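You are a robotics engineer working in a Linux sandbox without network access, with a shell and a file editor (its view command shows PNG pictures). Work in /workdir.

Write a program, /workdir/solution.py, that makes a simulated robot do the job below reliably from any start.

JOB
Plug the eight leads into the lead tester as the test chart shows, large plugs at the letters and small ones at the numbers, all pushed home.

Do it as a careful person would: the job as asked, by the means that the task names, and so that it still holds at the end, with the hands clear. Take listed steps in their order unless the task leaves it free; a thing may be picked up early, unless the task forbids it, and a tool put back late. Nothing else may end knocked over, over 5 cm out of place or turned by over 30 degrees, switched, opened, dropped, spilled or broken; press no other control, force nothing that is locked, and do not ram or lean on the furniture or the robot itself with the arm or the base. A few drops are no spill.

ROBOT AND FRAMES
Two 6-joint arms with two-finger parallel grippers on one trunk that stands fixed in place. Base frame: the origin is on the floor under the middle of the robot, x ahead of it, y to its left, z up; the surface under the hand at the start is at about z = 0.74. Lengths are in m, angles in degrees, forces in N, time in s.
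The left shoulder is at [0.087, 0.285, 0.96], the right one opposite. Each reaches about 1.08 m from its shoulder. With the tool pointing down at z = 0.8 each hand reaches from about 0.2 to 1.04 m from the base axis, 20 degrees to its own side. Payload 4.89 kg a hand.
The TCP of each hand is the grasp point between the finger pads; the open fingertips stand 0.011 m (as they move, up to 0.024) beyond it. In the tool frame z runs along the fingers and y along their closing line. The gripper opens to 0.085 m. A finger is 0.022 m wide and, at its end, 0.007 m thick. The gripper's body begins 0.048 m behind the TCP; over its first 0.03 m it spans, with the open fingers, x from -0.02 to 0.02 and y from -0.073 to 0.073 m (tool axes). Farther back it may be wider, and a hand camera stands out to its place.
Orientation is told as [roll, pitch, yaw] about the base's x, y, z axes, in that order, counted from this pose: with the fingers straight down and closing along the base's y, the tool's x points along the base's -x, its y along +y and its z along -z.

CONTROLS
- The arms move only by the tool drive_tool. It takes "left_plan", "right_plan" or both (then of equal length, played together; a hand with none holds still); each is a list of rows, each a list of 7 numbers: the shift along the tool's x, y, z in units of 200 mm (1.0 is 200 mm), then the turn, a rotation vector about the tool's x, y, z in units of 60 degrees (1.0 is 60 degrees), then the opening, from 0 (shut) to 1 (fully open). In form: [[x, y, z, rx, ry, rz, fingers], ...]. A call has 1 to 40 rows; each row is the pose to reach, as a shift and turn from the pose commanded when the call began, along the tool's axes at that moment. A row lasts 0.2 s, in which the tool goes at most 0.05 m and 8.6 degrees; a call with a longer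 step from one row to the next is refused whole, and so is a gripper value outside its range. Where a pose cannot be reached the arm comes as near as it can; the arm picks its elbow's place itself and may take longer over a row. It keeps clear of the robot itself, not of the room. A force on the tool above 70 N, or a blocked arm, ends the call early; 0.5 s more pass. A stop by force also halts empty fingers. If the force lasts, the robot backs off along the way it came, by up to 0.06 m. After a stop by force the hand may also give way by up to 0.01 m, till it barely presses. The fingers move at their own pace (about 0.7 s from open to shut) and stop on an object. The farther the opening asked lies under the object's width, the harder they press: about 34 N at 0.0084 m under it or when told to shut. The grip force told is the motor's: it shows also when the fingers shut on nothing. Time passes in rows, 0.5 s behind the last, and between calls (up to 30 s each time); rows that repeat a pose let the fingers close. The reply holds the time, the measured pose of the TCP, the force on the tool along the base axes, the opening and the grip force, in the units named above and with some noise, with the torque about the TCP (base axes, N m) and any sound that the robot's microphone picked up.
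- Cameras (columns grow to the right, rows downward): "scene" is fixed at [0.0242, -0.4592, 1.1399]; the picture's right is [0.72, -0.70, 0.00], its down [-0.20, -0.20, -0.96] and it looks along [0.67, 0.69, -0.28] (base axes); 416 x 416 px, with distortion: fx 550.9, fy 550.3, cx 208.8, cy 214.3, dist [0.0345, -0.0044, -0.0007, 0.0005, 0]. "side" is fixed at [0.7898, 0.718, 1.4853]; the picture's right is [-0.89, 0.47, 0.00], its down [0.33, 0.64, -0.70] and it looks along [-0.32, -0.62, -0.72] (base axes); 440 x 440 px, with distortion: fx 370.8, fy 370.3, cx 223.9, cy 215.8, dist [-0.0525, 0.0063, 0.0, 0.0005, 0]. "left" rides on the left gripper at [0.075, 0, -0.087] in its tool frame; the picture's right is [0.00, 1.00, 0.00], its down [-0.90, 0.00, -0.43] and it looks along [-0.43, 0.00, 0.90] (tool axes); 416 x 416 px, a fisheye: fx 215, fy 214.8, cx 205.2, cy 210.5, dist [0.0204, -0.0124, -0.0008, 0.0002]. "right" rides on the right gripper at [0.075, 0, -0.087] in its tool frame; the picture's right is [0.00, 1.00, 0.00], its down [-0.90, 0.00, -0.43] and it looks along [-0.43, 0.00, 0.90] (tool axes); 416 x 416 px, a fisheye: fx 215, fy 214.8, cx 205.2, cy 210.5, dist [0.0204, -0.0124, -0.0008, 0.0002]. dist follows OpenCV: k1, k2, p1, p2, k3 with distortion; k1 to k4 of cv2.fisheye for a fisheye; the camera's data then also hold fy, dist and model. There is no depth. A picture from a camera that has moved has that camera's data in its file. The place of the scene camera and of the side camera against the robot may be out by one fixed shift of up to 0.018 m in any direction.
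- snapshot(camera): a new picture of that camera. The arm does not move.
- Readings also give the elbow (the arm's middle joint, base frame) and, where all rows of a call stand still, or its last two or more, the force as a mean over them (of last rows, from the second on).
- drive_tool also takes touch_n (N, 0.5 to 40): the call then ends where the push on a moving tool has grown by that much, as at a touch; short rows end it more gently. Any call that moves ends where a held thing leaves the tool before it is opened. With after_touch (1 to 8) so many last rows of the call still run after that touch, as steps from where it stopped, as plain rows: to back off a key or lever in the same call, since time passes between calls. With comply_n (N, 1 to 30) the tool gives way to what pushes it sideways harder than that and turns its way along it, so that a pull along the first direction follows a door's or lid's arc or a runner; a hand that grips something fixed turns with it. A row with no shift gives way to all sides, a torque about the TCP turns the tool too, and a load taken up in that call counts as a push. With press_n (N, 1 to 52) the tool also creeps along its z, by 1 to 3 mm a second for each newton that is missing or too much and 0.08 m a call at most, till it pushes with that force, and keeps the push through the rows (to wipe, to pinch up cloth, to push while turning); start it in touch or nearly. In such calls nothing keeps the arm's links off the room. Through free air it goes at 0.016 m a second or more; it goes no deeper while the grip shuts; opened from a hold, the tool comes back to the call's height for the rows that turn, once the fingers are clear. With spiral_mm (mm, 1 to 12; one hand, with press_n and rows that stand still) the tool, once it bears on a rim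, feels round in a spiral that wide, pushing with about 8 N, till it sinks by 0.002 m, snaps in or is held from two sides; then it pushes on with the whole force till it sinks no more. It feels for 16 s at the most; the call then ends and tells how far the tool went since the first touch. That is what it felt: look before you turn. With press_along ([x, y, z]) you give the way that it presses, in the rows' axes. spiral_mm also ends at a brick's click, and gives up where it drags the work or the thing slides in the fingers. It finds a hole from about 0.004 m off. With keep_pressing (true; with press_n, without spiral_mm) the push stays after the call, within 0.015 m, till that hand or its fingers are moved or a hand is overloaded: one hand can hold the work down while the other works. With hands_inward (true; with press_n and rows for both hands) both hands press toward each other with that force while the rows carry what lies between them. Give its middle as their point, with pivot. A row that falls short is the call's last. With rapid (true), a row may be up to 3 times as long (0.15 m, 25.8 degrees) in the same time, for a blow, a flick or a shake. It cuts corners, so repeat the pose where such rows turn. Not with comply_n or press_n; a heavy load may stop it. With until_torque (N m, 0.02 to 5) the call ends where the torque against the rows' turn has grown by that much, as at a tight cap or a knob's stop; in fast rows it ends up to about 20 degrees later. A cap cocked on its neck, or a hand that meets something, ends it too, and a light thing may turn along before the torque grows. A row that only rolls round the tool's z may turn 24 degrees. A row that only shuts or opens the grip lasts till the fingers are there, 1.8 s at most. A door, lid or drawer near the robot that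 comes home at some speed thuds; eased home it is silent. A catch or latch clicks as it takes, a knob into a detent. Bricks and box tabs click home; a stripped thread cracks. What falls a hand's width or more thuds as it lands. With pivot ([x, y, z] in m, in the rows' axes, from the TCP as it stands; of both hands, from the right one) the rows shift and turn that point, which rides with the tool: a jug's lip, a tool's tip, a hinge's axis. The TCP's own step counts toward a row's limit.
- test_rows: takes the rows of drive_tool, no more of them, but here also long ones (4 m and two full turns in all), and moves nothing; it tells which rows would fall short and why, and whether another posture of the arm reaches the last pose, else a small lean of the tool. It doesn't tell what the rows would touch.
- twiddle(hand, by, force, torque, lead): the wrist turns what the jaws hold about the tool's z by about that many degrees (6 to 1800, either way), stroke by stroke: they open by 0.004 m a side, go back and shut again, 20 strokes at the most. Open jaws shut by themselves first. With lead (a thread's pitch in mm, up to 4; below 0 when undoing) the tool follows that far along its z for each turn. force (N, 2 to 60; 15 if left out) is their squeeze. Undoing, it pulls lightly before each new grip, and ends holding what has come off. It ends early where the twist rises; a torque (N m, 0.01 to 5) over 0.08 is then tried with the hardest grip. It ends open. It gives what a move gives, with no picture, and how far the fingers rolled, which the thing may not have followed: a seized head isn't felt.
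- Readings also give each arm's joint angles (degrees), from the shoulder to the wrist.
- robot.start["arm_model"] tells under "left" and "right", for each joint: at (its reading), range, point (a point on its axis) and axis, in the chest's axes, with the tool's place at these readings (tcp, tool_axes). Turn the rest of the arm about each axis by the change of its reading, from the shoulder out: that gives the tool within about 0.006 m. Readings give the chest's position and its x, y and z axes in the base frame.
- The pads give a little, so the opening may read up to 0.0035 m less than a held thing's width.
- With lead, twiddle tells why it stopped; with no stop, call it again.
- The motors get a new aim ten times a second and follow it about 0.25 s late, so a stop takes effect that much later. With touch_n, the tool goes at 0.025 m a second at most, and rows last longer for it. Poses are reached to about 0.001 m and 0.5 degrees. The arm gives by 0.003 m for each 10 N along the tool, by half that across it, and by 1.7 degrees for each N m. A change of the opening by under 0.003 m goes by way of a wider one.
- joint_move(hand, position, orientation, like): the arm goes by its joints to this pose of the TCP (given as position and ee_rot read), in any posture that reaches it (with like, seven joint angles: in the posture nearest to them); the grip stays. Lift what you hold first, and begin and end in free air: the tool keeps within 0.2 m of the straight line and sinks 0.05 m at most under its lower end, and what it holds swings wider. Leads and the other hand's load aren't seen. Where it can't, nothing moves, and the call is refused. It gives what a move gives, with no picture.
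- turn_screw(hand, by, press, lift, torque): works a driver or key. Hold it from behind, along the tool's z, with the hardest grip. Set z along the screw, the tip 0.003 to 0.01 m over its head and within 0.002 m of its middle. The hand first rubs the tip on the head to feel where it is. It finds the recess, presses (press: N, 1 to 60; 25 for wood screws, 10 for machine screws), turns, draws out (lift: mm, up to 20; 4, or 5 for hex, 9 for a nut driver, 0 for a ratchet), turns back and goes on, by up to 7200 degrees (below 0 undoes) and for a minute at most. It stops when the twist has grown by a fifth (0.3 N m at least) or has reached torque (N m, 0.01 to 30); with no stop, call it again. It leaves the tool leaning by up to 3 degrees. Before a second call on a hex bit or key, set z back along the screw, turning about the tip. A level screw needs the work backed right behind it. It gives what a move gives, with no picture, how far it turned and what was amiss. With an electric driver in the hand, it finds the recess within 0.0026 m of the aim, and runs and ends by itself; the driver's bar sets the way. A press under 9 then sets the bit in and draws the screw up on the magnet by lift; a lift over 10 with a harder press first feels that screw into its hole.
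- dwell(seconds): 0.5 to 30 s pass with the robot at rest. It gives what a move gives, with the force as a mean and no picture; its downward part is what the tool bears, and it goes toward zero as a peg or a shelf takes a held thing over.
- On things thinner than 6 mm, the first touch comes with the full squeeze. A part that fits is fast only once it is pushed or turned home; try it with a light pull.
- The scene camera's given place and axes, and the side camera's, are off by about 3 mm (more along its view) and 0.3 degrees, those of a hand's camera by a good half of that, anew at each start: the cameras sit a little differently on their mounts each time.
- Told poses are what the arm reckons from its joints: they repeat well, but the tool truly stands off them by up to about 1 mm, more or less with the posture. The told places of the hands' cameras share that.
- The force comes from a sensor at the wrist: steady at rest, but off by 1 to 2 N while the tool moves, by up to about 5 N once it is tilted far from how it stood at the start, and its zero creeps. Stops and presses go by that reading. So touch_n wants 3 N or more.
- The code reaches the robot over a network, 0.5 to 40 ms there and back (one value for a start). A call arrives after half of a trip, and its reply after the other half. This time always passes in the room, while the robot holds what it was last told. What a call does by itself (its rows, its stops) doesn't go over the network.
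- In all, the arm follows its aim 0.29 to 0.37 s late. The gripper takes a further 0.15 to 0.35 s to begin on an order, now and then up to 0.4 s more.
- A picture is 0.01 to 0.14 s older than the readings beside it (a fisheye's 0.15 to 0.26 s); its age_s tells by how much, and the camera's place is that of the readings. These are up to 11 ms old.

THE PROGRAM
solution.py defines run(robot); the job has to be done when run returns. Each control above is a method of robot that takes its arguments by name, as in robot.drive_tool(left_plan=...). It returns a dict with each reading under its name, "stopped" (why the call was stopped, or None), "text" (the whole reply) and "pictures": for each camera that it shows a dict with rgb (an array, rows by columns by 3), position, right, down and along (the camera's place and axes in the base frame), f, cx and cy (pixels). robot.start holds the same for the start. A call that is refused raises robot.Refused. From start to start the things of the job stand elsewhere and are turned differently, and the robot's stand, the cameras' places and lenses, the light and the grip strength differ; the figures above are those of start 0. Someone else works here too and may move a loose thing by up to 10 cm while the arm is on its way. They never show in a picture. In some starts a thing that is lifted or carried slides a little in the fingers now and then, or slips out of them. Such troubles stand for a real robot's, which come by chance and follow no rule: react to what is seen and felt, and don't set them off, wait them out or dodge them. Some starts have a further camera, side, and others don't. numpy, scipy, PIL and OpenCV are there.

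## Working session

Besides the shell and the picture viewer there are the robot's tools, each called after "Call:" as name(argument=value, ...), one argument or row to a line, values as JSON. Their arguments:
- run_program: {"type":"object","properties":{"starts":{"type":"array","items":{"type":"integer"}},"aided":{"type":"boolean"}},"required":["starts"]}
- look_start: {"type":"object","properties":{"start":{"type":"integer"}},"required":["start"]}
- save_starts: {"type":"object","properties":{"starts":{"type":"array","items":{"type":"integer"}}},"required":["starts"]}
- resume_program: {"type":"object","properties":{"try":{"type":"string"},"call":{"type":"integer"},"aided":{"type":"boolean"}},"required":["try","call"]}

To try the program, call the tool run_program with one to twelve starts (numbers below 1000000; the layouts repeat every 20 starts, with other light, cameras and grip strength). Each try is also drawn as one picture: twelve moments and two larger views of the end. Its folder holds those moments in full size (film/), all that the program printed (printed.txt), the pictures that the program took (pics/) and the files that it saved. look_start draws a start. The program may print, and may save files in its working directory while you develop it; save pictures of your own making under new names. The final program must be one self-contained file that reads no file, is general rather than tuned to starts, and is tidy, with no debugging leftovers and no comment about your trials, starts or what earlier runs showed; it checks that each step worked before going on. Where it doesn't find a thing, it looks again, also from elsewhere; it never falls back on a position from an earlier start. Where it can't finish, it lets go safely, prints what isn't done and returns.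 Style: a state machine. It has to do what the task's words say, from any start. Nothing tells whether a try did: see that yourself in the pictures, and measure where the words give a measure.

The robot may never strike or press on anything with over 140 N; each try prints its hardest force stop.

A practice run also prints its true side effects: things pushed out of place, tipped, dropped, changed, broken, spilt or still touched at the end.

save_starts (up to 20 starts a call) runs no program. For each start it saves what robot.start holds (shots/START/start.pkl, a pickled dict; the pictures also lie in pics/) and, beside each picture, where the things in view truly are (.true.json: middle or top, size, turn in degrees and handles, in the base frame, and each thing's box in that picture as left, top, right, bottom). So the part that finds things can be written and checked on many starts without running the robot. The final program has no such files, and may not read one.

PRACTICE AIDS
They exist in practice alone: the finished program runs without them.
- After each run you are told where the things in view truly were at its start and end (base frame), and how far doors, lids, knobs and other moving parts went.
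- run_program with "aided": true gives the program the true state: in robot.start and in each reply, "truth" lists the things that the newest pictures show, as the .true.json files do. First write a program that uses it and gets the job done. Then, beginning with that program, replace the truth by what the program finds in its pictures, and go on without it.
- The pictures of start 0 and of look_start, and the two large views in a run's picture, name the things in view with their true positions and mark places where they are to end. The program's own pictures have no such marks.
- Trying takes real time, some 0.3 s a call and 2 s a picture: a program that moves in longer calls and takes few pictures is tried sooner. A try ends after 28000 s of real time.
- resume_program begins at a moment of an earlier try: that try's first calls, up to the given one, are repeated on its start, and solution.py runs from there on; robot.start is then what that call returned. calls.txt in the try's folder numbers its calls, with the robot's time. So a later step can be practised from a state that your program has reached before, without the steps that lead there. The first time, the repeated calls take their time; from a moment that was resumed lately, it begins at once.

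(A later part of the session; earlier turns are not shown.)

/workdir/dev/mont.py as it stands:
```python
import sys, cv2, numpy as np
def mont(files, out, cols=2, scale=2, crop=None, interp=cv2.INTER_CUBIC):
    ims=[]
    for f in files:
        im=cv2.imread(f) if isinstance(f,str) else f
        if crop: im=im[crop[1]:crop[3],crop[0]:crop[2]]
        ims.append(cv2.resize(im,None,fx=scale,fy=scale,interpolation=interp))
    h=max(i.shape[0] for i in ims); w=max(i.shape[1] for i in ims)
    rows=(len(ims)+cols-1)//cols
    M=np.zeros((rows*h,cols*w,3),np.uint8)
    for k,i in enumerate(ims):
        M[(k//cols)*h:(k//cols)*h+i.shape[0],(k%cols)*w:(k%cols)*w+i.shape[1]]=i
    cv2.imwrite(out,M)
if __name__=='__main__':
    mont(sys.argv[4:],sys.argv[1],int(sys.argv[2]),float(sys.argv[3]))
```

```bash
cd /workdir; cat src/e_hand.py src/f_job.py; cat dev/dbg.py dev/lv.py dev/seq.py
```

```text
# ---------------------------------------------------------------- the hands

FULL_OPENING = 0.085
CAMERA = np.array([-0.075, 0.0, 0.087])     # in the hand's frame (ahead, left, up)
TOOL = np.diag([-1.0, 1.0, -1.0])           # the tool's axes in the hand's frame
WRIST_OFFSET = 0.1333


def pose_for_camera(point, yaw, pitch=0.0):
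    return np.array([*(point - turned(yaw, pitch) @ CAMERA), yaw, pitch, 0.0])


class Hand:
    """One arm with its camera. A pose is (x, y, z, yaw, pitch, roll); the yaw is not wrapped."""

    def __init__(self, robot, side):
        self.robot, self.side = robot, side
        self.sign = 1 if side == "left" else -1
        self.base = np.array(robot.start["arm_model"][side]["point"][0][:2]) + robot.start["chest position"][:2]
        self.mount = np.zeros(6)
        self.tester = self.white = self.colours = None      # as this hand's camera sees them
        self.opening = FULL_OPENING
        self.aim = np.zeros(6)
        self.read(robot.start)
        self.aim = self.pose.copy()

    def read(self, reply):
        roll, pitch, yaw = reply[self.side + "_ee_rot"]
        self.pose = np.array([*reply[self.side + "_position"], self.aim[3] + wrap(yaw - self.aim[3]), pitch, roll])
        self.force = np.array(reply.get(self.side + "_mean force", reply[self.side + "_ft_force"]), float)
        self.width = reply[self.side + "_width"]
        self.heard = str(reply.get("heard", ""))
        self.stopped = reply["stopped"]

    @property
    def frame(self):
        return Frame(self.pose[:3], turned(*self.pose[3:]))

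    def reaches(self, pose):
        """Whether the arm gets to this pose with the fingers down."""
        dx, dy = pose[:2] - self.base
        radius = math.hypot(dx, dy)
        if not 0.26 < radius < 0.11 + math.sqrt(0.79 ** 2 - (pose[2] - 0.718) ** 2):
            return False
        return abs(pose[3] - math.degrees(math.atan2(dy, dx) + self.sign * math.asin(WRIST_OFFSET / radius))) < 168

    def move(self, *poses, opening=None, step=0.045, rest=0, **options):
        """Drives through the poses and rests there for so many rows. Returns False if it was stopped."""
        if opening is not None:
            self.opening = min(opening, FULL_OPENING)
        path, last = [], self.aim
        for pose in poses or [self.aim]:
            pose = np.array([*pose, 0, 0][:6], float)
            count = max(1, math.ceil(np.linalg.norm(pose[:3] - last[:3]) / step),
                        math.ceil(np.abs(pose[3:] - last[3:]).sum() / 8.4))
            path += [last + (pose - last) * (i + 1) / count for i in range(count)]
            last = pose
        path += [last] * rest
        while path:
            count = sum(1 for _ in itertools.takewhile(lambda p: abs(p[3] - self.aim[3]) < 150, path[:40]))
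            part, path = path[:count], path[count:]
            axes = turned(*self.aim[3:]) @ TOOL
            rows = [[*((pose[:3] - self.aim[:3]) @ axes / 0.2),
                     *(Rotation.from_matrix(axes.T @ turned(*pose[3:]) @ TOOL).as_rotvec(degrees=True) / 60),
                     self.opening / FULL_OPENING] for pose in part]
            reply = self.robot.drive_tool(**{self.side + "_plan": np.array(rows).tolist()}, **options)
            self.aim = part[-1]
            self.read(reply)
            if self.stopped or "commanded pose is now" in reply["text"]:
                self.aim = self.pose.copy()
            if self.stopped:
                return False
        return True

    def look(self):
        return View(self.robot.snapshot(camera=self.side)["pictures"][self.side], self.mount)


# ---------------------------------------------------------------- the job

CLEAR = TABLE + 0.16                # an empty hand passes over the tester and the leads at this height
HANGING = 0.34                      # a plug held this high over the table has its whole lead in the air
GRIP = {"large": np.array([-0.002, 0, 0.019]), "small": np.array([-0.002, 0, 0.020])}   # the TCP in a plug's frame
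POKES = [(0, 0), (0, 0.003), (0, -0.003), (0, 0.006)]      # left and up off a socket's middle
ATTEMPTS = 3


class Job:
    """The state machine. Each state is a method that returns the next one."""

    def __init__(self, robot):
        self.robot = robot
        self.hands = [Hand(robot, "left"), Hand(robot, "right")]
        self.hand = self.hands[0]
        self.sockets = self.ground = None
        self.seen = {}                              # the loose plugs, by (lead, kind)
        self.seated = []
        self.attempts = collections.Counter()
        self.lead = self.kind = self.lane = self.plug = None
        DEBUG['state'] = lambda: dict(mount={h.side: h.mount for h in self.hands}, tester=self.tester and (self.tester.origin, self.tester.yaw), key=self.key, white=self.hand.white, colours=self.hand.colours)

    def run(self):
        state = self.find_tester
        while state:
            dbg('==', state.__name__, self.key)
            state = state()

    @property
    def tester(self):
        return self.hand.tester

    @property
    def key(self):
        return self.lead, self.kind

    def seat(self, lead, kind, back=0.0):
        """The frame of a plug that is home in its socket, or so far short of it."""
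        place = socket_place(kind, self.sockets[kind][lead]) - [BODY[kind][0] / 2 + back, 0, 0]
        return Frame(self.tester.world(place), self.tester.axes)

    def gate(self, lead, kind):
        """The frame of a plug that stands just before its socket."""
        return self.seat(lead, kind, NOSE[kind][0] + 0.005)

    def holding(self, point, yaw, pitch=0.0):
        """The hand's pose that puts the held plug's middle at this point."""
        return np.array([*(point + turned(yaw, pitch) @ GRIP[self.kind]), yaw, pitch, 0.0])

    # ---- moving and looking

    def use(self, hand):
        if hand is not self.hand:
            self.park(self.hand)
            self.hand = hand

    def park(self, hand):
        hand.move([*hand.aim[:2], max(hand.aim[2], CLEAR), hand.aim[3]], [0.5, hand.sign * 0.62, 1.2, 0])

    def hands_by_turn(self):
        return sorted(self.hands, key=lambda hand: hand is not self.hand)

    def travel(self, pose, **options):
        hand = self.hand
        top = max(CLEAR, min(hand.aim[2], pose[2]))
        path = []
        if hand.aim[2] < top - 0.02:
            path.append([*hand.aim[:2], top, *hand.aim[3:]])
        if pose[2] < top - 0.02:
            path.append([*pose[:2], top, *pose[3:]])
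        return hand.move(*path, pose, **options)

    def look_from(self, point, yaw, pitch=0.0):
        self.travel(pose_for_camera(point, yaw, pitch), opening=FULL_OPENING, rest=2)
        return self.hand.look()

    def look_over(self, point):
        """Looks down on the table round a point and notes the plugs there. Returns their keys."""
        point = np.array([*point[:2], TABLE + 0.25])
        while not any(hand.reaches(pose_for_camera(point, 0)) for hand in self.hands):
            point[:2] += 0.05 * (self.tester.at(-0.15) - point)[:2]
        self.use(next(hand for hand in self.hands_by_turn() if hand.reaches(pose_for_camera(point, 0))))
        sight = Sight(self.look_from(point, 0), self.hand.white)
        self.ground.update(sight)
        found = find_plugs(sight, self.tester, self.hand.colours, point, 0.23)
        found = {key: plug for key, plug in found.items() if key not in self.seated}
        self.seen.update(found)
        return set(found)

    # ---- planning

    def span_of(self, lead):
        """The large sockets that the lead's loop will hang in front of."""
        ends = sorted(self.sockets[kind][lead] for kind in FACE)
        return set(range(ends[0], ends[1] + 1))

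    def waiting(self, leads):
        """Those of the leads, their large plugs being in, whose loops would still cover an empty large socket."""
        filled = {self.sockets["large"][lead] for lead in leads}
        return [lead for lead in leads if not self.span_of(lead) <= filled]

    @functools.cache
    def least_waiting(self, leads):
        """How often a small plug has to wait on the table from here on, in the best order."""
        return len(self.waiting(leads)) + min((self.least_waiting(leads | {lead})
                                               for lead in range(SOCKETS) if lead not in leads), default=0)

    def outline(self, lead):
        """Points round what is known of a lead on the table."""
        plugs = [self.seen[lead, kind] for kind in FACE if (lead, kind) in self.seen]
        points = [plug.frame.at(ahead, left) for plug in plugs for ahead in (-0.03, 0.03) for left in (-0.02, 0.02)]
        if len(plugs) == 2 and np.linalg.norm(plugs[0].pose[:2] - plugs[1].pose[:2]) < 0.08:
            points += [plugs[0].frame.at(-0.165, left) for left in (-0.045, 0.015)]
        return points or [self.tester.origin]

    def best_lane(self, lead):
        """The cost of the freest line to lay a lead down along, with its heading and length from the socket."""
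        others = [plug for (owner, _), plug in self.seen.items() if owner != lead]
        room = self.ground.room(self.outline(lead), others)
        plugs = np.array([plug.pose[:2] for plug in others] + [[0, 0]])
        placed = {owner for owner, kind in self.seated if kind == "large"} | {lead}
        waits = lead in self.waiting(placed)
        empty = np.array([socket_place("large", self.sockets["large"][other])[1]
                          for other in range(SOCKETS) if other not in placed] + [1.0])
        share = np.linspace(0.2, 1, 9)
        lanes = []
        for angle, length in itertools.product(range(-80, 81, 8), (0.145, 0.165, 0.185)):
            lane = Frame(self.gate(lead, "large").origin, turned(self.tester.yaw + angle))
            wire = lane.at(-length * share, 0.035 * np.sin(np.pi * share ** 1.5))
            ahead, left, _ = self.tester.local(wire).T
            landing = room(lane.at(-length + np.array([0, 0.02, 0]), np.array([0, 0, 0.015])))
            cost = np.mean(np.maximum(0.04 - landing, 0) ** 2) / 0.012 ** 2 + (angle / 80) ** 2
            cost += (max(min(ahead[-1] + 0.16, TESTER_HALF + 0.06 - abs(left[-1])), 0) / 0.025) ** 2
            near_plugs = np.maximum(0.04 - np.linalg.norm(wire[:, None, :2] - plugs, axis=2).min(0), 0) / 0.02
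            cost += np.sum(near_plugs ** 2) * (1.5 if waits else 0.2)
            if waits:
                cost += 0.4 * np.sum((ahead < -0.1) & (room(wire) < 0.012))
                cost += 0.7 * np.sum((ahead > -0.07) & (np.abs(left[:, None] - empty).min(1) < 0.02))
            lanes.append((cost, lane.yaw, length))
        return min(lanes)

    # ---- states: getting to know the place

    def find_tester(self):
        self.hands[0].tester = spot_tester(View(self.robot.start["pictures"]["left"], self.hand.mount))
        self.hands[1].tester = self.hands[0].tester
        self.hand = self.hands[1]
        self.park(self.hands[0])
        return self.measure_tester

    def measure_tester(self):
        hand = self.hand
        hand.tester = spot_tester(self.look_from(self.tester.at(-0.08, 0, 0.36), self.tester.yaw))
        sightings = []
        for ahead, left, up, yaw, pitch in [(-0.12, 0.10, 0.18, -45, -15), (-0.12, -0.10, 0.18, 45, -15),
                                            (-0.16, 0, 0.17, 0, -30)]:
            view = self.look_from(self.tester.at(ahead, left, up), self.tester.yaw + yaw, pitch)
            sightings.append((view, spot_marks(view, self.tester)))
        hand.tester, hand.mount, miss = fit_tester(sightings, self.tester)
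        dbg('FIT', self.tester.origin.round(4), round(self.tester.yaw, 2), (self.hand.mount * 1000).round(1), round(miss, 3))
        return self.study_chart

    def study_chart(self):
        view = self.look_from(self.tester.at(-0.14, 0, 0.29), 0, -62)
        self.hand.white, self.hand.colours, self.sockets = read_chart(view, self.tester)
        if self.hands[0].white is None:
            self.hands[0].tester = self.tester
            self.use(self.hands[0])
            return self.measure_tester
        return self.survey

    def survey(self):
        self.ground = Ground(self.tester)
        for ahead, left in [(-0.12, 0.26), (-0.28, 0.2), (-0.26, -0.05), (-0.26, -0.3), (-0.08, -0.3)]:
            self.look_over(self.tester.at(ahead, left))
        for lead in range(SOCKETS):
            self.ground.on_table += self.outline(lead)
        dbg('SEEN', len(self.seen))
        return self.choose

    # ---- states: one plug

    def choose(self):
        placed = [lead for lead, kind in self.seated if kind == "large"]
        open_keys = [key for key in itertools.product(range(SOCKETS), FACE)
                     if key not in self.seated and self.attempts[key] < ATTEMPTS]
        large = [lead for lead, kind in open_keys if kind == "large"]
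        small = [lead for lead in reversed(placed) if (lead, "small") in open_keys
                 and not (large and lead in self.waiting(placed))]
        if small:
            self.lead, self.kind = min(small, key=lambda lead: self.attempts[lead, "small"]), "small"
        elif large:
            for left in (0.14, -0.14):
                self.look_over(self.tester.at(-0.17, left))
            costs = {lead: self.best_lane(lead)[0] + self.least_waiting(frozenset(placed + [lead]))
                     + 3 * self.attempts[lead, "large"] + 5 * ((lead, "large") not in self.seen) for lead in large}
            dbg('   costs', {k: round(float(v), 1) for k, v in costs.items()})
            self.lead, self.kind = min(costs, key=costs.get), "large"
        else:
            return self.finish
        self.attempts[self.key] += 1
        print(f'\n{"ROYGBUPK"[self.lead]}{self.kind[0]}', end=' ')  # dbg(
        return self.find_plug

    def find_plug(self):
        places = [self.tester.at(ahead, left) for ahead in (-0.14, -0.3) for left in (0, 0.22, -0.22)]
        if self.key in self.seen:
            places.insert(0, self.seen.pop(self.key).frame.origin - [0.03, 0, 0])
        elif self.kind == "small":
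            places.insert(0, self.seat(self.lead, "large", 0.16).origin)
        for place in places:
            if self.key in self.look_over(place):
                return self.inspect
        print("unfound", end=' ')  # dbg(
        return self.choose

    def inspect(self):
        plug = self.seen[self.key]
        turn = wrap(plug.pose[3] - self.tester.yaw + 20) - 20
        top = TABLE + (HANGING if self.kind == "large" else 0.1) + GRIP[self.kind][2]
        for yaw, hand in itertools.product(self.tester.yaw + np.array([turn, turn - math.copysign(360, turn)]),
                                           self.hands_by_turn()):
            if hand.reaches(np.array([*plug.pose[:2], top, yaw])):
                break
        else:
            print("out of reach", end=' ')  # dbg(
            return self.choose
        self.use(hand)
        frame, patches = Frame(plug.pose[:3], turned(yaw)), []
        for left in (0.055, -0.055):
            pose = [*frame.at(0.025, left, 0.11), yaw]
            self.travel(pose, opening=FULL_OPENING, rest=2) if not patches else hand.move(pose, rest=2)
            patches.append(Patch(Sight(hand.look(), hand.white), frame.origin))
        self.plug = plug = Plug(self.kind, [*frame.origin, yaw, 0, 0], patches, [0.005, 0.005, 0.003, 15, 15, 8])
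        dbg('    fit', plug.pose[:3].round(4), plug.pose[3:].round(), round(plug.likeness, 3), plug.colour.round(2))
        print((self.tester.local(plug.pose[:3]) * 1000).round().astype(int), (plug.pose[3:] - [self.tester.yaw, 0, 0]).round().astype(int), round(plug.likeness, 2), end=' ')  # dbg(
        if plug.likeness < 0.8 or lead_of(plug.colour, hand.colours) != self.lead:
            print("doubt", end=' ')  # dbg(
            return self.choose
        self.seen[self.key] = plug
        return self.grasp

    def grasp(self):
        hand, (length, width, height) = self.hand, BODY[self.kind]
        point, (yaw, pitch, _) = self.plug.pose[:3].copy(), self.plug.pose[3:]
        if point[2] < TABLE + height / 2 + 0.002 and abs(pitch) < 7:
            point[2], pitch = TABLE + height / 2, 0.0
        point[2] = max(point[2], TABLE + height / 2 + length / 2 * math.sin(math.radians(abs(pitch))))
        pose = self.holding(point, yaw, pitch)
        hand.move(pose + [0, 0, 0.045, 0, 0, 0], pose + [0, 0, 0.018, 0, 0, 0], opening=width + 0.008, rest=1)
        hand.move(pose, touch_n=5, step=0.004)
        if hand.pose[2] > pose[2] + 0.0025:
            print("blocked", round((hand.pose[2] - pose[2]) * 1000), end=' ')  # dbg(
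            return self.let_go
        hand.move(opening=width - 0.003)
        print('w', hand.width, end=' ')  # dbg(
        if abs(hand.width - width) > 0.0012:
            return self.let_go
        hand.move(opening=0)
        return self.hoist if self.kind == "large" else self.carry

    def holds(self):
        return abs(self.hand.width - BODY[self.kind][1]) < 0.002

    def hoist(self):
        hand = self.hand
        cost, yaw, length = self.best_lane(self.lead)
        print(f'lane {cost:.1f} {yaw - self.tester.yaw:.0f} {length}', end=' ')  # dbg(
        lane = Frame([*self.gate(*self.key).origin[:2], TABLE], turned(yaw))
        print('->', (self.tester.local(lane.at(-length))[:2] * 1000).round().astype(int), end=' ')  # dbg(
        for kind in FACE:
            self.seen.pop((self.lead, kind), None)
        start = 0.06 - length
        hand.move([*hand.aim[:2], TABLE + HANGING + GRIP["large"][2], hand.aim[3]], step=0.025)
        if self.holds():
            hand.move(self.holding(lane.at(start, 0.008, HANGING), yaw), step=0.03, rest=3)
            hand.look()  # dbg(
        if self.holds():
            hand.move(self.holding(lane.at(start, 0.008, 0.26), yaw), self.holding(lane.at(start + 0.02, 0.008, 0.21), yaw),
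                      self.holding(lane.at(0, 0, 0.125), yaw), self.holding(lane.at(0, 0, 0.10), self.tester.yaw), step=0.02)
        return self.present if self.holds() else self.let_go

    def carry(self):
        hand = self.hand
        self.seen.pop(self.key)
        over = self.holding(self.gate(*self.key).at(-0.01, 0, 0.035), self.tester.yaw)
        hand.move([*hand.aim[:2], over[2], hand.aim[3]], over, step=0.02)
        return self.present if self.holds() else self.let_go

    def present(self):
        hand = self.hand
        hand.move(self.holding(self.gate(*self.key).origin, self.tester.yaw), step=0.012, rest=2)
        hand.look()
        return self.insert if self.holds() else self.let_go

    def push(self, offset):
        """Pushes the held plug in. Returns whether it snapped, and how far short of home the hand stopped."""
        hand, ahead = self.hand, self.tester.axes[:, 0]
        home = self.holding(self.seat(*self.key).origin + offset, self.tester.yaw)
        hand.move([*(home[:3] + 0.0045 * ahead), home[3]], step=0.002, touch_n=16, rest=2)
        short = (home - hand.pose)[:3] @ ahead
        print(f'[{-short * 1000:.1f} {(hand.force @ self.tester.axes).round().astype(int)}{" snap" * ("snap" in hand.heard)}]', end=' ')  # dbg(
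        return "snap" in hand.heard, short

    def insert(self):
        hand = self.hand
        for left, up in POKES:
            offset = self.tester.axes @ [0, left, up]
            if left or up:
                hand.move(self.holding(self.gate(*self.key).origin + offset, self.tester.yaw))
            snapped, short = self.push(offset)
            if snapped:
                self.seated.append(self.key)
                hand.move([*(hand.pose[:3] - 0.0005 * self.tester.axes[:, 0]), self.tester.yaw])
                return self.let_go
            if not self.holds():
                return self.let_go
        return self.put_down

    def put_down(self):
        hand = self.hand
        gate = self.gate(*self.key)
        room = self.ground.room(self.outline(self.lead), self.seen.values())
        spots = np.reshape(self.tester.at(np.linspace(-0.17, -0.09, 9)[:, None],
                                          self.tester.local(gate.origin)[1] + span(0.08, 0.01)[None]), (-1, 3))
        spot = spots[np.argmax(room(spots))]
        yaw = self.tester.yaw - (60 if self.kind == "small" else 0)
        hand.move(self.holding(gate.origin, self.tester.yaw), self.holding([*gate.origin[:2], TABLE + 0.1], self.tester.yaw),
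                  self.holding(spot + 0.1 * UP, yaw), self.holding(spot + 0.025 * UP, yaw), step=0.02)
        hand.move(self.holding(spot + (BODY[self.kind][2] / 2 + 0.001) * UP, yaw), step=0.004, touch_n=5)
        return self.let_go

    def let_go(self):
        hand = self.hand
        if not self.holds(): print('w', hand.width, end=' ')  # dbg(
        hand.move(opening=BODY[self.kind][1] + 0.008)
        hand.move([*hand.aim[:2], max(hand.aim[2], CLEAR), hand.aim[3]], step=0.025)
        return self.choose

    def finish(self):
        self.look_from(self.tester.at(-0.14, 0, 0.25), self.tester.yaw, -20)
        self.park(self.hand)
        print("\n", len(self.seated), "done")


def run(robot):
    robot = Logged(robot)  # dbg(
    Job(robot).run()


import pickle as _pk, time as _tm
_log = open('log.txt', 'w', buffering=1)
def dbg(*a): print(*a, file=_log)
class Logged:
    def __init__(self, robot):
        self._r = robot; self.start = robot.start; self.Refused = robot.Refused; self.n = 0; self.last = {}
    def __getattr__(self, name):
        def call(**kw):
            t0 = _tm.time()
            r = getattr(self._r, name)(**kw)
            self.n += 1
            if name == 'snapshot':
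                d = dict(r); d['last'] = self.last; d['hand'] = DEBUG.get('state', lambda: None)()
                _pk.dump(d, open(f'v_{self.n:04d}.pkl', 'wb'))
                dbg(f'  [{self.n}] snap {kw["camera"]}')
            elif 't' in r:
                self.last = {k: v for k, v in r.items() if k not in ('pictures', 'truth', 'text')}
                s = 'left' if 'left_plan' in kw or kw.get('hand') == 'left' or name == 'dwell' else 'right'
                o = {k: v for k, v in kw.items() if not k.endswith('plan')}
                dbg(f"  [{self.n}] t={r['t']} ({_tm.time()-t0:.0f}s) {s[0]} n={len(kw.get(s+'_plan', []))} {o or ''} p={r[s+'_position']} r={r[s+'_ee_rot']} F={r.get(s+'_mean force', r[s+'_ft_force'])} w={r[s+'_width']} {r.get('heard', '')} {r['stopped'] or ''}")
            return r
        return call
DEBUG = {}
import sys,pickle,glob,time; sys.path.insert(0,'/workdir/dev')
from mont import mont
DEBUG={}
def dbg(*a): pass
for _f in sorted(glob.glob('/workdir/src/[a-e]_*.py')): exec(compile(open(_f).read(),_f,'exec'))
def load(run,n,mount=None):
    r=pickle.load(open(f'/workdir/runs/{run}/v_{n:04d}.pkl','rb'))
    if mount is None:
        if r.get('hand'): mount=r['hand']['mount'][list(r['pictures'])[0]]
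        else: mount=pickle.load(open(f'/workdir/runs/{run}/fit.pkl','rb'))[2]
    v=View(list(r['pictures'].values())[0],mount); v.r=r
    return v
def bgr(v): return np.ascontiguousarray(v.rgb[::-1,::-1,::-1]).astype(np.uint8)
def tester_of(run):
    o,y,_=pickle.load(open(f'/workdir/runs/{run}/fit.pkl','rb')); return Frame(o,turned(y))
# seq.py run state[,state] [cols scale] [from to] : montage of the pictures taken in these states
from lv import *
import re
def shots(run):
    st=None; out=[]
    for l in open(f'/workdir/runs/{run}/log.txt'):
        if l.startswith('=='): st=l[3:].strip()
        m=re.match(r'\s+\[(\d+)\] snap',l)
        if m: out.append((int(m.group(1)),st))
    return out
if __name__=='__main__':
    run=sys.argv[1]; sel=sys.argv[2].split(','); cols=int(sys.argv[3]); sc=float(sys.argv[4])
    lo,hi=(int(sys.argv[5]),int(sys.argv[6])) if len(sys.argv)>6 else (0,1e9)
    crop=eval(sys.argv[7]) if len(sys.argv)>7 else (0,0,416,416)
    ims=[]
    for n,st in shots(run):
        if (st.split()[0] in sel or str(n) in sel or sel==['all']) and lo<=n<=hi:
            im=np.ascontiguousarray(bgr(load(run,n))[crop[1]:crop[3],crop[0]:crop[2]])
            im=cv2.resize(np.uint8(255*(im/255)**0.8),None,fx=sc,fy=sc,interpolation=cv2.INTER_CUBIC)
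            cv2.putText(im,f'{n} '+re.sub(r"[(),']",'',st),(3,13),0,0.45,(0,255,255),1,cv2.LINE_AA); ims.append(im)
    print(len(ims)); mont(ims,sys.argv[8] if len(sys.argv)>8 else '/workdir/v/a.png',cols,1)
```

Call:
run_program(
  starts=[3,8],
)

```text
start 3: the program ran to its end; ended at 1003 s after 575 calls; force stops 1, the hardest at 70 N; side effects: lead tester tipped; lead tester was pushed out of place; picture: runs/011_start3/film.png
truly, at the start (base frame, m): red test lead middle [0.369, 0.241, 0.743]; red lead large plug middle [0.462, 0.198, 0.747], turned -121.0 degrees; red lead small plug middle [0.404, 0.198, 0.746], turned -121.0 degrees; orange test lead middle [0.413, -0.173, 0.743]; orange lead large plug middle [0.511, -0.199, 0.747], turned -112.0 degrees; orange lead small plug middle [0.457, -0.21, 0.746], turned -111.0 degrees; yellow test lead middle [0.338, 0.056, 0.743]; yellow lead large plug middle [0.437, 0.029, 0.747], turned -120.0 degrees; yellow lead small plug middle [0.38, 0.028, 0.746], turned -120.0 degrees; green test lead middle [0.375, -0.121, 0.743]; green lead large plug middle [0.475, -0.1, 0.747], turned -82.0 degrees; green lead small plug middle [0.429, -0.137, 0.746], turned -88.0 degrees; blue test lead middle [0.365, 0.306, 0.743]; blue lead large plug middle [0.454, 0.256, 0.747], turned -126.0 degrees; blue lead small plug middle [0.397, 0.26, 0.746], turned -126.0 degrees; purple test lead middle [0.336, -0.046, 0.743]
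truly, at the end (base frame, m): red test lead middle [0.331, 0.183, 0.744]; red lead large plug middle [0.439, 0.177, 0.749], turned -84.0 degrees; red lead small plug middle [0.33, 0.106, 0.746], turned -154.0 degrees; orange test lead middle [0.416, -0.099, 0.758]; orange lead large plug middle [0.432, -0.01, 0.747], turned -159.0 degrees; orange lead small plug middle [0.467, -0.145, 0.747], turned -74.0 degrees; yellow test lead middle [0.565, 0.208, 0.856]; yellow lead large plug middle [0.622, 0.163, 0.859], turned -98.0 degrees; yellow lead small plug middle [0.576, 0.233, 0.758], turned 137.0 degrees; green test lead middle [0.33, -0.174, 0.768]; green lead large plug middle [0.401, -0.186, 0.753], turned -92.0 degrees; green lead small plug middle [0.39, -0.205, 0.747], turned -94.0 degrees; blue test lead middle [0.62, 0.101, 0.901]; blue lead large plug middle [0.617, 0.126, 0.858], turned -98.0 degrees; blue lead small plug middle [0.663, 0.119, 0.823], turned -98.0 degrees; purple test lead middle [0.39, 0.126, 0.758]

Bl [-68 226   8] [-41  -1  -2] 0.99 w 0.0199 lane 0.5 -16 0.185 -> [-206  146] [-0.1 [-13  -3   1] snap] 
Bs [-200  155    7] [-146    3    1] 0.99 w 0.015 [-9.3 [0 0 2]] [-0.5 [-14  -3   0] snap] 
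Rl [-65 168   8] [-36   0  -1] 0.99 w 0.0199 lane 0.2 -32 0.185 -> [-185  155] [-3.3 [ 2 -1  0]] [-11.2 [-3  0  0]] [-11.2 [-3  0  0]] [-11.4 [-1  0  0]] 
Yl [-105    2    8] [-36   0  -3] 0.97 w 0.0199 lane 0.1 -24 0.185 -> [-197  208] [-8.7 [0 0 0]] [-8.3 [-2  0  0]] [0.2 [-14  -2   7] snap] 
Pl [-240 -250    9] [-6  1 -5] 0.95 w 0.0199 lane 0.2 -32 0.185 -> [-185    3] [2.4 [-10   0   7] snap] 
Ps [-204  -23    6] [-153   -1   -1] 0.99 w 0.015 [-0.1 [-17   0   3] snap] 
Ul [-111  -52    9] [ 0  0 -4] 0.96 blocked 11 w 0.0283 
Kl [-129  104    8] [ 3 -2 -1] 0.98 w 0.0199 lane 0.0 0 0.165 -> [-193   19] [1.0 [-11  -4   1] snap] 
Rl [-167  139    9] [-10   4  -2] 0.98 w 0.0199 lane 0.6 -16 0.185 -> [-206  108] [-7.8 [ 2 -1  3]] [-9.0 [-1 -3 -2]] [-9.8 [-2  0  0]] [-10.0 [-4  1  0]] 
Gl [ -80 -131    9] [ 2 -2 -3] 0.96 w 0.0206 lane 0.3 8 0.165 -> [-191 -156] [-15.0 [0 0 0]] [-7.1 [0 0 1]] [2.6 [-6 -1  3]] [3.3 [-4  1  1]] 
Ol [ -52 -232    9] [-27  -1  -7] 0.94 w 0.0199 lane 0.9 72 0.185 -> [ -85 -233] [4.2 [-1  0  3]] [3.8 [0 0 0]] [3.9 [0 0 0]] [4.1 [0 0 0]] 
Rl [-94   8   8] [-29   1  -2] 0.98 w 0.0199 lane 0.3 0 0.185 -> [-213   57] [3.7 [0 0 0]] [3.3 [0 0 0]] [3.7 [0 0 0]] [3.2 [0 0 0]] 
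Ul [-124  -35    8] [ 2  1 -3] 0.96 w 0.0199 lane 1.5 -40 0.165 -> [-154   87] [3.8 [0 0 0]] [3.6 [0 0 0]] [3.4 [0 0 0]] [3.8 [0 0 0]] 
Ol [-191   36    8] [61  2  0] 0.85 w 0.0199 lane 0.8 72 0.185 -> [ -85 -233] [3.5 [0 0 0]] [4.0 [0 0 0]] [3.9 [0 0 0]] [3.8 [0 0 0]] 
Gl [-163 -122    9] [-94  -3  -3] 0.97 doubt 
Ul [-87   4  11] [-37  13  -1] 0.97 w 0.0199 lane 0.4 -8 0.185 -> [-211    7] [3.6 [0 0 0]] [3.7 [0 0 0]] [3.4 [0 0 0]] [3.3 [0 1 0]] 
Ol [-133   -9   17] [142  21 -39] 0.94 w 0.0248 w 0.0248 
Gl [-164 -122    8] [-93  -3  -1] 0.96 w 0.0199 lane 0.7 32 0.165 -> [-168 -220] [2.0 [-7 -1  1]] [2.2 [-7  1  1]] [2.3 [-7  0  1]] [2.8 [-5  0  1]] 
Ks unfound 
Ys unfound 
Ks unfound 
Ys unfound 
Ks unfound 
Ys unfound 
 6 done

start 8: the program ran to its end; ended at 693 s after 418 calls; force stops 0; side effects: none; picture: runs/011_start8/film.png
truly, at the start (base frame, m): red test lead middle [0.413, 0.201, 0.743]; red lead large plug middle [0.513, 0.215, 0.747], turned -104.0 degrees; red lead small plug middle [0.458, 0.198, 0.746], turned -104.0 degrees; orange test lead middle [0.345, -0.204, 0.743]; orange lead large plug middle [0.446, -0.224, 0.747], turned -107.0 degrees; orange lead small plug middle [0.39, -0.238, 0.746], turned -108.0 degrees; yellow test lead middle [0.336, -0.005, 0.743]; yellow lead large plug middle [0.438, -0.016, 0.747], turned -103.0 degrees; yellow lead small plug middle [0.383, -0.035, 0.746], turned -103.0 degrees; green test lead middle [0.304, -0.123, 0.743]; green lead large plug middle [0.401, -0.157, 0.747], turned -116.0 degrees; green lead small plug middle [0.344, -0.163, 0.746], turned -116.0 degrees; blue test lead middle [0.312, 0.202, 0.743]; blue lead large plug middle [0.4, 0.254, 0.747],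 turned -66.0 degrees; blue lead small plug middle [0.368, 0.207, 0.746], turned -66.0 degrees; purple test lead middle [0.382, -0.087, 0.743]
truly, at the end (base frame, m): red test lead middle [0.507, 0.112, 0.794]; red lead large plug middle [0.547, 0.062, 0.761], turned -100.0 degrees; red lead small plug middle [0.595, 0.13, 0.807], turned -100.0 degrees; orange test lead middle [0.501, 0.018, 0.783]; orange lead large plug middle [0.528, -0.051, 0.761], turned -100.0 degrees; orange lead small plug middle [0.576, 0.017, 0.807], turned -100.0 degrees; yellow test lead middle [0.499, 0.088, 0.787]; yellow lead large plug middle [0.56, 0.136, 0.762], turned -100.0 degrees; yellow lead small plug middle [0.582, 0.055, 0.807], turned -100.0 degrees; green test lead middle [0.487, -0.057, 0.784]; green lead large plug middle [0.515, -0.126, 0.761], turned -100.0 degrees; green lead small plug middle [0.563, -0.057, 0.807], turned -100.0 degrees; blue test lead middle [0.508, 0.089, 0.759]; blue lead large plug middle [0.554, 0.099, 0.761], turned -100.0 degrees; blue lead small plug middle [0.588, 0.092, 0.807], turned -96.0 degrees; purple test lead middle [0.385, -0.081, 0.743]

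Kl [-154  103    7] [38 -2  0] 0.97 w 0.02 lane 0.0 -0 0.145 -> [-173   19] [0.1 [-14   0   6] snap] 
Pl [ -50 -323    8] [ 0  0 -2] 0.95 w 0.02 lane 1.6 -48 0.165 -> [-138   28] [0.2 [-13   0   4] snap] 
Ps [-161   16    6] [-171    0   -1] 0.97 w 0.0148 [1.1 [-12   2   4] snap] 
Bl [-190  223    7] [34  0  1] 0.98 w 0.02 lane 1.2 8 0.185 -> [-211   69] [0.0 [-15   1   5] snap] 
Bs [-200   61    5] [-107   -1   -1] 0.98 w 0.0148 [0.5 [-15   0   5] snap] 
Ul unfound 
Rl [-73 203   7] [-5  0  0] 0.98 w 0.02 lane 1.1 -32 0.145 -> [-151  134] [-2.2 [ 4 -1 -2]] [-1.5 [-13  -2   0] snap] 
Yl [-107  -38    7] [-3  0 -2] 0.95 w 0.02 lane 0.0 -8 0.185 -> [-211  159] [-11.4 [-2  0 -1]] [-11.8 [-2  0  0]] [-11.3 [-2  0 -1]] [-11.8 [-4  0  0]] 
Yl [-167  204    8] [0 2 0] 0.99 w 0.02 lane 0.2 -24 0.165 -> [-179  200] [-8.9 [0 0 0]] [-0.3 [-13   0   1] snap] 
Ys [-197  172    5] [-134    0   -3] 0.99 w 0.0151 [-6.4 [-3  0 -1]] [1.0 [-12  -1  -2] snap] 
Rs [-195   61    6] [-147    1   -3] 0.99 w 0.0151 [-9.6 [-4  0 -1]] [-1.0 [ 1  0 -1] snap] 
Ol [ -64 -241    7] [-8 -1 -3] 0.94 w 0.02 lane 1.8 -0 0.145 -> [-173  -57] [-9.7 [0 0 0]] [0.2 [-14   2   2] snap] 
Gl [-120 -183    8] [-16  -1  -3] 0.93 w 0.02 lane 0.3 32 0.185 -> [-185 -231] [0.0 [-15   2   5] snap] 
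Gs [-170 -226    7] [-83  -2  -3] 0.97 w 0.0151 [0.5 [-14   2   7] snap] 
Ul unfound 
Ul unfound 
Os [-177  -79    7] [-98  -1   0] 0.99 w 0.0148 [1.0 [-11   2   4] snap] 
Ks [-188   -4    6] [-104   -1    1] 0.99 w 0.0148 [0.7 [-12   1   3] snap] 
 14 done
```

```bash
cd /workdir; grep -n -A8 "== insert" runs/011_start3/log.txt | cut -c1-260 | head -120; ls runs/011_start3 | head -5; cat runs/011_start3/calls.txt | head -3
```

```text
158:== insert (4, 'large')
159-  [53] t=98.5 (7s) l n=12 {'touch_n': 16} p=[0.519, 0.1304, 0.7804] r=[0.0, 0.6, 4.9] F=[-12.71, -3.98, 0.89] w=0.0199 snap 
160-  [54] t=99.3 (3s) l n=1  p=[0.5188, 0.1304, 0.7802] r=[0.0, 0.0, 4.9] F=[-1.3, -1.0, 0.1] w=0.0199  
161-== let_go (4, 'large')
162-  [55] t=101.0 (2s) l n=1  p=[0.5182, 0.1305, 0.78] r=[0.0, 0.0, 4.9] F=[-0.2, -0.47, -0.07] w=0.028  
163-  [56] t=102.6 (1s) l n=5  p=[0.5182, 0.1307, 0.8998] r=[0.0, 0.0, 4.9] F=[0.1, -0.1, -0.4] w=0.028  
164-== choose (4, 'large')
165-== find_plug (4, 'small')
166-  [57] t=104.1 (1s) l n=4  p=[0.4367, 0.1173, 0.9029] r=[0.0, -0.2, 0.3] F=[-0.29, -0.27, 0.22] w=0.0847  
--
193:== insert (4, 'small')
194-  [70] t=126.2 (3s) l n=11 {'touch_n': 16} p=[0.5457, 0.1331, 0.8286] r=[-0.2, -0.2, 4.9] F=[0.1, -0.2, 2.3] w=0.015  stopped in row 4 (left hand): the force on the tool changed by as much as was asked; the commanded pose now lies on the row's line, as far
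195-  [71] t=127.1 (2s) l n=1  p=[0.5419, 0.1331, 0.8306] r=[0.0, 0.3, 5.5] F=[0.5, -0.4, -0.1] w=0.015  
196-  [72] t=129.9 (6s) l n=11 {'touch_n': 16} p=[0.5544, 0.1338, 0.8293] r=[0.2, 1.0, 5.3] F=[-13.4, -4.34, 0.41] w=0.015 snap 
197-  [73] t=130.7 (3s) l n=1  p=[0.5541, 0.1337, 0.8291] r=[0.2, 0.0, 5.4] F=[1.7, -1.3, -1.0] w=0.015  
198-== let_go (4, 'small')
199-  [74] t=132.0 (2s) l n=1  p=[0.554, 0.1337, 0.8291] r=[0.2, 0.0, 5.4] F=[0.14, -0.34, 0.24] w=0.0227  
200-  [75] t=133.2 (1s) l n=3  p=[0.5532, 0.1335, 0.8996] r=[0.2, 0.0, 5.4] F=[0.3, -0.3, 0.1] w=0.0227  
201-== choose (4, 'small')
--
253:== insert (0, 'large')
254-  [96] t=168.0 (6s) l n=12 {'touch_n': 16} p=[0.5192, 0.092, 0.78] r=[0.2, 0.2, 5.5] F=[2.4, -1.1, -0.5] w=0.0199  stopped in row 10 (left hand): the force on the tool changed by as much as was asked; the commanded pose now lies on the row's line, as far a
255-  [97] t=168.8 (3s) l n=1  p=[0.5057, 0.0929, 0.7842] r=[0.2, 0.1, 5.0] F=[0.3, -0.3, -0.2] w=0.0199  
256-  [98] t=170.9 (6s) l n=12 {'touch_n': 16} p=[0.5112, 0.0934, 0.7844] r=[0.1, 0.6, 5.0] F=[-2.6, -0.2, 0.4] w=0.0199  stopped in row 7 (left hand): the force on the tool changed by as much as was asked; the commanded pose now lies on the row's line, as far
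257-  [99] t=171.7 (3s) l n=1  p=[0.5082, 0.0915, 0.7775] r=[-0.2, -0.4, 5.0] F=[0.1, 0.0, 0.7] w=0.0199  
258-  [100] t=173.6 (5s) l n=12 {'touch_n': 16} p=[0.5113, 0.0917, 0.7772] r=[0.1, 0.1, 4.9] F=[-3.3, -0.4, 0.5] w=0.0199  stopped in row 7 (left hand): the force on the tool changed by as much as was asked; the commanded pose now lies on the row's line, as fa
259-  [101] t=174.4 (2s) l n=1  p=[0.5078, 0.0927, 0.7866] r=[-0.1, -0.5, 5.4] F=[0.2, -0.1, 0.0] w=0.0199  
260-  [102] t=176.1 (6s) l n=12 {'touch_n': 16} p=[0.511, 0.0926, 0.7866] r=[-0.2, -0.5, 5.4] F=[-1.1, -0.2, 0.3] w=0.0199  stopped in row 6 (left hand): the force on the tool changed by as much as was asked; the commanded pose now lies on the row's line, as f
261-== put_down (0, 'large')
--
323:== insert (2, 'large')
324-  [127] t=219.8 (4s) l n=12 {'touch_n': 16} p=[0.507, 0.1678, 0.7811] r=[-0.1, 0.0, 4.9] F=[0.1, -0.1, -0.3] w=0.0199  stopped in row 7 (left hand): the force on the tool changed by as much as was asked; the commanded pose now lies on the row's line, as fa
325-  [128] t=220.7 (3s) l n=1  p=[0.4998, 0.168, 0.7837] r=[0.4, -0.1, 5.4] F=[0.5, 0.0, -0.2] w=0.0199  
326-  [129] t=223.0 (6s) l n=12 {'touch_n': 16} p=[0.5073, 0.1685, 0.7836] r=[0.0, 0.2, 5.2] F=[-2.4, -0.2, -0.1] w=0.0199  stopped in row 9 (left hand): the force on the tool changed by as much as was asked; the commanded pose now lies on the row's line, as f
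327-  [130] t=223.8 (2s) l n=1  p=[0.5019, 0.1678, 0.7786] r=[0.3, -0.5, 5.2] F=[0.2, -0.3, 0.6] w=0.0199  
328-  [131] t=226.7 (6s) l n=12 {'touch_n': 16} p=[0.5159, 0.1686, 0.7793] r=[0.3, -0.4, 4.5] F=[-14.18, -3.22, 6.66] w=0.0199 snap stopped in row 12 (left hand): the force on the tool changed by as much as was asked; the commanded pose now lies on the row's l
329-  [132] t=227.6 (2s) l n=1  p=[0.516, 0.1685, 0.7794] r=[-0.2, 0.0, 5.2] F=[2.5, -1.3, -0.5] w=0.0199  
330-== let_go (2, 'large')
331-  [133] t=228.8 (3s) l n=1  p=[0.5146, 0.1689, 0.7789] r=[0.0, 0.2, 5.2] F=[-0.28, 0.37, 0.12] w=0.0276  
--
391:== insert (6, 'large')
392-  [155] t=266.2 (7s) l n=12 {'touch_n': 16} p=[0.5384, -0.0582, 0.7827] r=[-0.2, 0.6, 5.3] F=[-10.1, -1.27, 7.08] w=0.0199 snap 
393-  [156] t=267.0 (1s) l n=1  p=[0.5383, -0.0582, 0.7827] r=[-0.2, 0.5, 5.2] F=[-3.5, -2.1, 1.2] w=0.0199  
394-== let_go (6, 'large')
395-  [157] t=268.7 (1s) l n=1  p=[0.5383, -0.0582, 0.7827] r=[-0.2, 0.5, 5.2] F=[-0.09, -0.15, 0.14] w=0.028  
396-  [158] t=270.3 (1s) l n=5  p=[0.5396, -0.0578, 0.8994] r=[-0.2, 0.5, 5.2] F=[0.0, -0.2, -0.6] w=0.028  
397-== choose (6, 'large')
398-== find_plug (6, 'small')
399-  [159] t=272.3 (1s) l n=4  p=[0.4554, -0.0725, 0.9038] r=[-0.2, 0.4, 0.3] F=[-0.04, -0.23, -0.16] w=0.0851  
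--
428:== insert (6, 'small')
429-  [173] t=297.1 (6s) l n=11 {'touch_n': 16} p=[0.5718, -0.055, 0.8276] r=[-0.2, 1.2, 5.2] F=[-16.5, -1.54, 2.63] w=0.015 snap stopped in row 11 (left hand): the force on the tool changed by as much as was asked; the commanded pose now lies on the row's lin
430-  [174] t=297.9 (2s) l n=1  p=[0.5713, -0.0551, 0.8273] r=[-0.1, 0.2, 5.2] F=[-1.0, 0.0, -1.2] w=0.015  
431-== let_go (6, 'small')
432-  [175] t=299.2 (2s) l n=1  p=[0.5713, -0.0551, 0.8273] r=[-0.3, -0.3, 5.2] F=[-0.35, 0.25, -0.47] w=0.0227  
433-  [176] t=300.4 (1s) l n=3  p=[0.5713, -0.0551, 0.9004] r=[-0.3, -0.3, 5.2] F=[0.3, 0.3, -0.7] w=0.0227  
434-== choose (6, 'small')
435-  [177] t=302.6 (2s) l n=8  p=[0.4349, 0.1618, 0.902] r=[0.2, -0.1, 0.3] F=[-0.26, 0.55, -0.02] w=0.0851  
436-  [178] snap left
--
526:== insert (7, 'large')
527-  [211] t=352.6 (6s) l n=12 {'touch_n': 16} p=[0.5268, 0.0552, 0.7808] r=[-0.3, 0.5, 5.0] F=[-10.66, -4.94, 0.99] w=0.0199 snap 
528-  [212] t=353.4 (2s) l n=1  p=[0.5267, 0.0552, 0.7807] r=[-0.3, 0.1, 5.0] F=[-0.1, -4.0, -1.7] w=0.0199  
529-== let_go (7, 'large')
530-  [213] t=355.5 (2s) l n=1  p=[0.5267, 0.0552, 0.7807] r=[-0.3, 0.1, 5.0] F=[-0.96, 0.11, -0.13] w=0.028  
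531-  [214] t=357.1 (1s) l n=5  p=[0.5262, 0.0557, 0.9004] r=[0.1, -0.1, 5.5] F=[0.1, 0.3, -0.1] w=0.028  
532-== choose (7, 'large')
533-  [215] t=359.0 (1s) l n=6  p=[0.4347, 0.1623, 0.9027] r=[0.3, 0.3, 0.1] F=[0.0, 0.52, 0.13] w=0.0847  
534-  [216] snap left
--
579:== insert (0, 'large')
580-  [235] t=389.1 (8s) l n=12 {'touch_n': 16} p=[0.5147, 0.0921, 0.7819] r=[0.0, 0.4, 5.2] F=[1.8, -0.9, 2.7] w=0.0199  stopped in row 8 (left hand): the force on the tool changed by as much as was asked; the commanded pose now lies on the row's line, as far
581-  [236] t=390.0 (4s) l n=1  p=[0.5072, 0.0938, 0.7829] r=[0.3, -0.4, 5.2] F=[0.7, 0.3, 0.7] w=0.0199  
582-  [237] t=392.1 (7s) l n=12 {'touch_n': 16} p=[0.5134, 0.093, 0.7818] r=[-0.1, 0.2, 4.9] F=[-0.7, -2.6, -2.2] w=0.0199  stopped in row 8 (left hand): the force on the tool changed by as much as was asked; the commanded pose now lies on the row's line, as f
583-  [238] t=392.9 (3s) l n=1  p=[0.5075, 0.0926, 0.7789] r=[0.2, -0.5, 5.4] F=[0.4, 0.1, 0.3] w=0.0199  
584-  [239] t=395.0 (7s) l n=12 {'touch_n': 16} p=[0.5126, 0.0929, 0.7784] r=[0.1, 0.2, 5.4] F=[-1.7, -0.3, -0.2] w=0.0199  stopped in row 8 (left hand): the force on the tool changed by as much as was asked; the commanded pose now lies on the row's line, as f
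585-  [240] t=395.8 (3s) l n=1  p=[0.5078, 0.0921, 0.7868] r=[0.2, -0.9, 5.3] F=[0.3, -0.3, -0.2] w=0.0199  
586-  [241] t=397.8 (6s) l n=12 {'touch_n': 16} p=[0.5125, 0.0921, 0.7868] r=[0.2, -0.3, 5.3] F=[-3.7, 0.3, 0.4] w=0.0199  stopped in row 7 (left hand): the force on the tool changed by as much as was asked; the commanded pose now lies on the row's line, as fa
587-== put_down (0, 'large')
--
642:== insert (3, 'large')
643-  [266] t=441.7 (6s) l n=28 {'touch_n': 16} p=[0.5245, -0.0971, 0.8268] r=[-0.4, -0.5, 4.8] F=[0.4, 0.2, 0.0] w=0.0199  stopped in row 4 (left hand): the force on the tool changed by as much as was asked; the commanded pose now lies on the row's line, as f
644-  [267] t=442.5 (4s) l n=1  p=[0.5242, -0.0981, 0.7845] r=[0.4, 0.3, 5.3] F=[-0.1, 0.0, 3.7] w=0.0199  
645-  [268] t=444.5 (11s) l n=12 {'touch_n': 16} p=[0.5324, -0.0975, 0.7845] r=[0.3, 0.0, 5.0] F=[0.4, 0.3, 1.0] w=0.0199  stopped in row 7 (left hand): the force on the tool changed by as much as was asked; the commanded pose now lies on the row's line, as fa
646-  [269] t=445.3 (3s) l n=1  p=[0.5238, -0.097, 0.7778] r=[-0.2, 0.2, 5.5] F=[1.2, 0.3, 2.4] w=0.0199  
647-  [270] t=448.3 (13s) l n=12 {'touch_n': 16} p=[0.542, -0.0954, 0.7771] r=[-0.1, -0.5, 5.0] F=[-6.35, -1.25, 3.21] w=0.0199  stopped in row 12 (left hand): the force on the tool changed by as much as was asked; the commanded pose now lies on the row's line
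648-  [271] t=449.1 (3s) l n=1  p=[0.5243, -0.0971, 0.7865] r=[0.1, 0.0, 5.0] F=[1.0, -0.2, 0.0] w=0.0199  
649-  [272] t=452.1 (10s) l n=12 {'touch_n': 16} p=[0.5427, -0.0957, 0.7865] r=[-0.1, -0.3, 4.9] F=[-3.68, 0.58, 1.32] w=0.0199  
650-== put_down (3, 'large')
--
704:== insert (1, 'large')
705-  [297] t=497.4 (14s) l n=12 {'touch_n': 16} p=[0.5368, -0.0198, 0.7819] r=[-0.1, -0.2, 5.3] F=[-0.8, 0.12, 2.84] w=0.0199  
706-  [298] t=498.3 (4s) l n=1  p=[0.5175, -0.0211, 0.7836] r=[-0.1, -0.2, 5.3] F=[1.4, 0.0, -0.7] w=0.0199  
707-  [299] t=501.3 (15s) l n=12 {'touch_n': 16} p=[0.5363, -0.0193, 0.784] r=[-0.1, -0.2, 5.3] F=[-0.1, 0.05, -0.16] w=0.0199  
708-  [300] t=502.1 (4s) l n=1  p=[0.5176, -0.0208, 0.7791] r=[-0.1, -0.4, 5.3] F=[1.8, 0.6, 1.5] w=0.0199  
709-  [301] t=505.2 (13s) l n=12 {'touch_n': 16} p=[0.5364, -0.0192, 0.7784] r=[-0.1, -0.2, 5.3] F=[-0.47, -0.07, -0.08] w=0.0199  
710-  [302] t=506.0 (3s) l n=1  p=[0.5167, -0.0214, 0.7863] r=[-0.1, -0.2, 5.3] F=[1.0, 0.0, -0.1] w=0.0199  
711-  [303] t=509.1 (7s) l n=12 {'touch_n': 16} p=[0.5367, -0.0196, 0.7871] r=[-0.1, -0.2, 5.3] F=[-0.14, 0.16, 0.15] w=0.0199  
712-== put_down (1, 'large')
--
769:== insert (0, 'large')
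770-  [328] t=550.9 (11s) l n=12 {'touch_n': 16} p=[0.5261, 0.0942, 0.7806] r=[0.0, -0.4, 5.4] F=[-0.02, 0.1, 0.16] w=0.0199  
771-  [329] t=551.8 (3s) l n=1  p=[0.5063, 0.0926, 0.7832] r=[0.0, -0.4, 5.4] F=[0.6, 0.6, 0.0] w=0.0199  
772-  [330] t=554.8 (10s) l n=12 {'touch_n': 16} p=[0.5257, 0.0937, 0.7839] r=[0.0, -0.4, 5.4] F=[0.2, 0.47, -0.1] w=0.0199  
773-  [331] t=555.6 (3s) l n=1  p=[0.5067, 0.0926, 0.7778] r=[0.0, -0.4, 5.4] F=[0.7, 0.4, 0.3] w=0.0199  
774-  [332] t=558.7 (11s) l n=12 {'touch_n': 16} p=[0.526, 0.0944, 0.7777] r=[0.0, -0.4, 5.4] F=[-0.15, 0.01, 0.14] w=0.0199  
775-  [333] t=559.5 (3s) l n=1  p=[0.5058, 0.0925, 0.7869] r=[0.0, -0.4, 5.4] F=[0.7, 0.3, -0.3] w=0.0199  
776-  [334] t=562.5 (12s) l n=12 {'touch_n': 16} p=[0.5256, 0.094, 0.787] r=[0.0, -0.4, 5.4] F=[-0.09, -0.05, 0.04] w=0.0199  
777-== put_down (0, 'large')
--
832:== insert (5, 'large')
833-  [359] t=605.3 (5s) l n=12 {'touch_n': 16} p=[0.533, 0.0184, 0.7808] r=[-0.3, -0.1, 5.1] F=[-0.05, 0.21, 0.15] w=0.0199  
834-  [360] t=606.1 (1s) l n=1  p=[0.5132, 0.0172, 0.7837] r=[-0.2, -0.2, 5.1] F=[0.9, 0.4, -0.1] w=0.0199  
835-  [361] t=609.2 (5s) l n=12 {'touch_n': 16} p=[0.5328, 0.0185, 0.7841] r=[-0.3, -0.1, 5.1] F=[0.08, 0.17, -0.07] w=0.0199  
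836-  [362] t=610.0 (1s) l n=1  p=[0.5131, 0.0169, 0.7775] r=[-0.3, -0.2, 5.1] F=[1.3, 0.1, 0.5] w=0.0199  
837-  [363] t=613.1 (6s) l n=12 {'touch_n': 16} p=[0.5326, 0.0182, 0.7776] r=[-0.3, -0.1, 5.1] F=[0.07, 0.12, -0.19] w=0.0199  
838-  [364] t=613.9 (2s) l n=1  p=[0.5135, 0.0162, 0.7869] r=[-0.2, -0.2, 5.1] F=[0.8, 0.2, -0.1] w=0.0199  
839-  [365] t=616.9 (6s) l n=12 {'touch_n': 16} p=[0.533, 0.0182, 0.7869] r=[-0.3, -0.1, 5.1] F=[0.04, 0.23, -0.08] w=0.0199  
840-== put_down (5, 'large')
--
calls.txt
film
film.png
log.txt
pics
1 4.3 s drive_tool
2 7.0 s drive_tool
3 7.0 s snapshot
```

```bash
cd /workdir/dev; python seq.py 011_start3 present 6 1.0 0 330 "(90,60,326,296)"
```

```text
11
```

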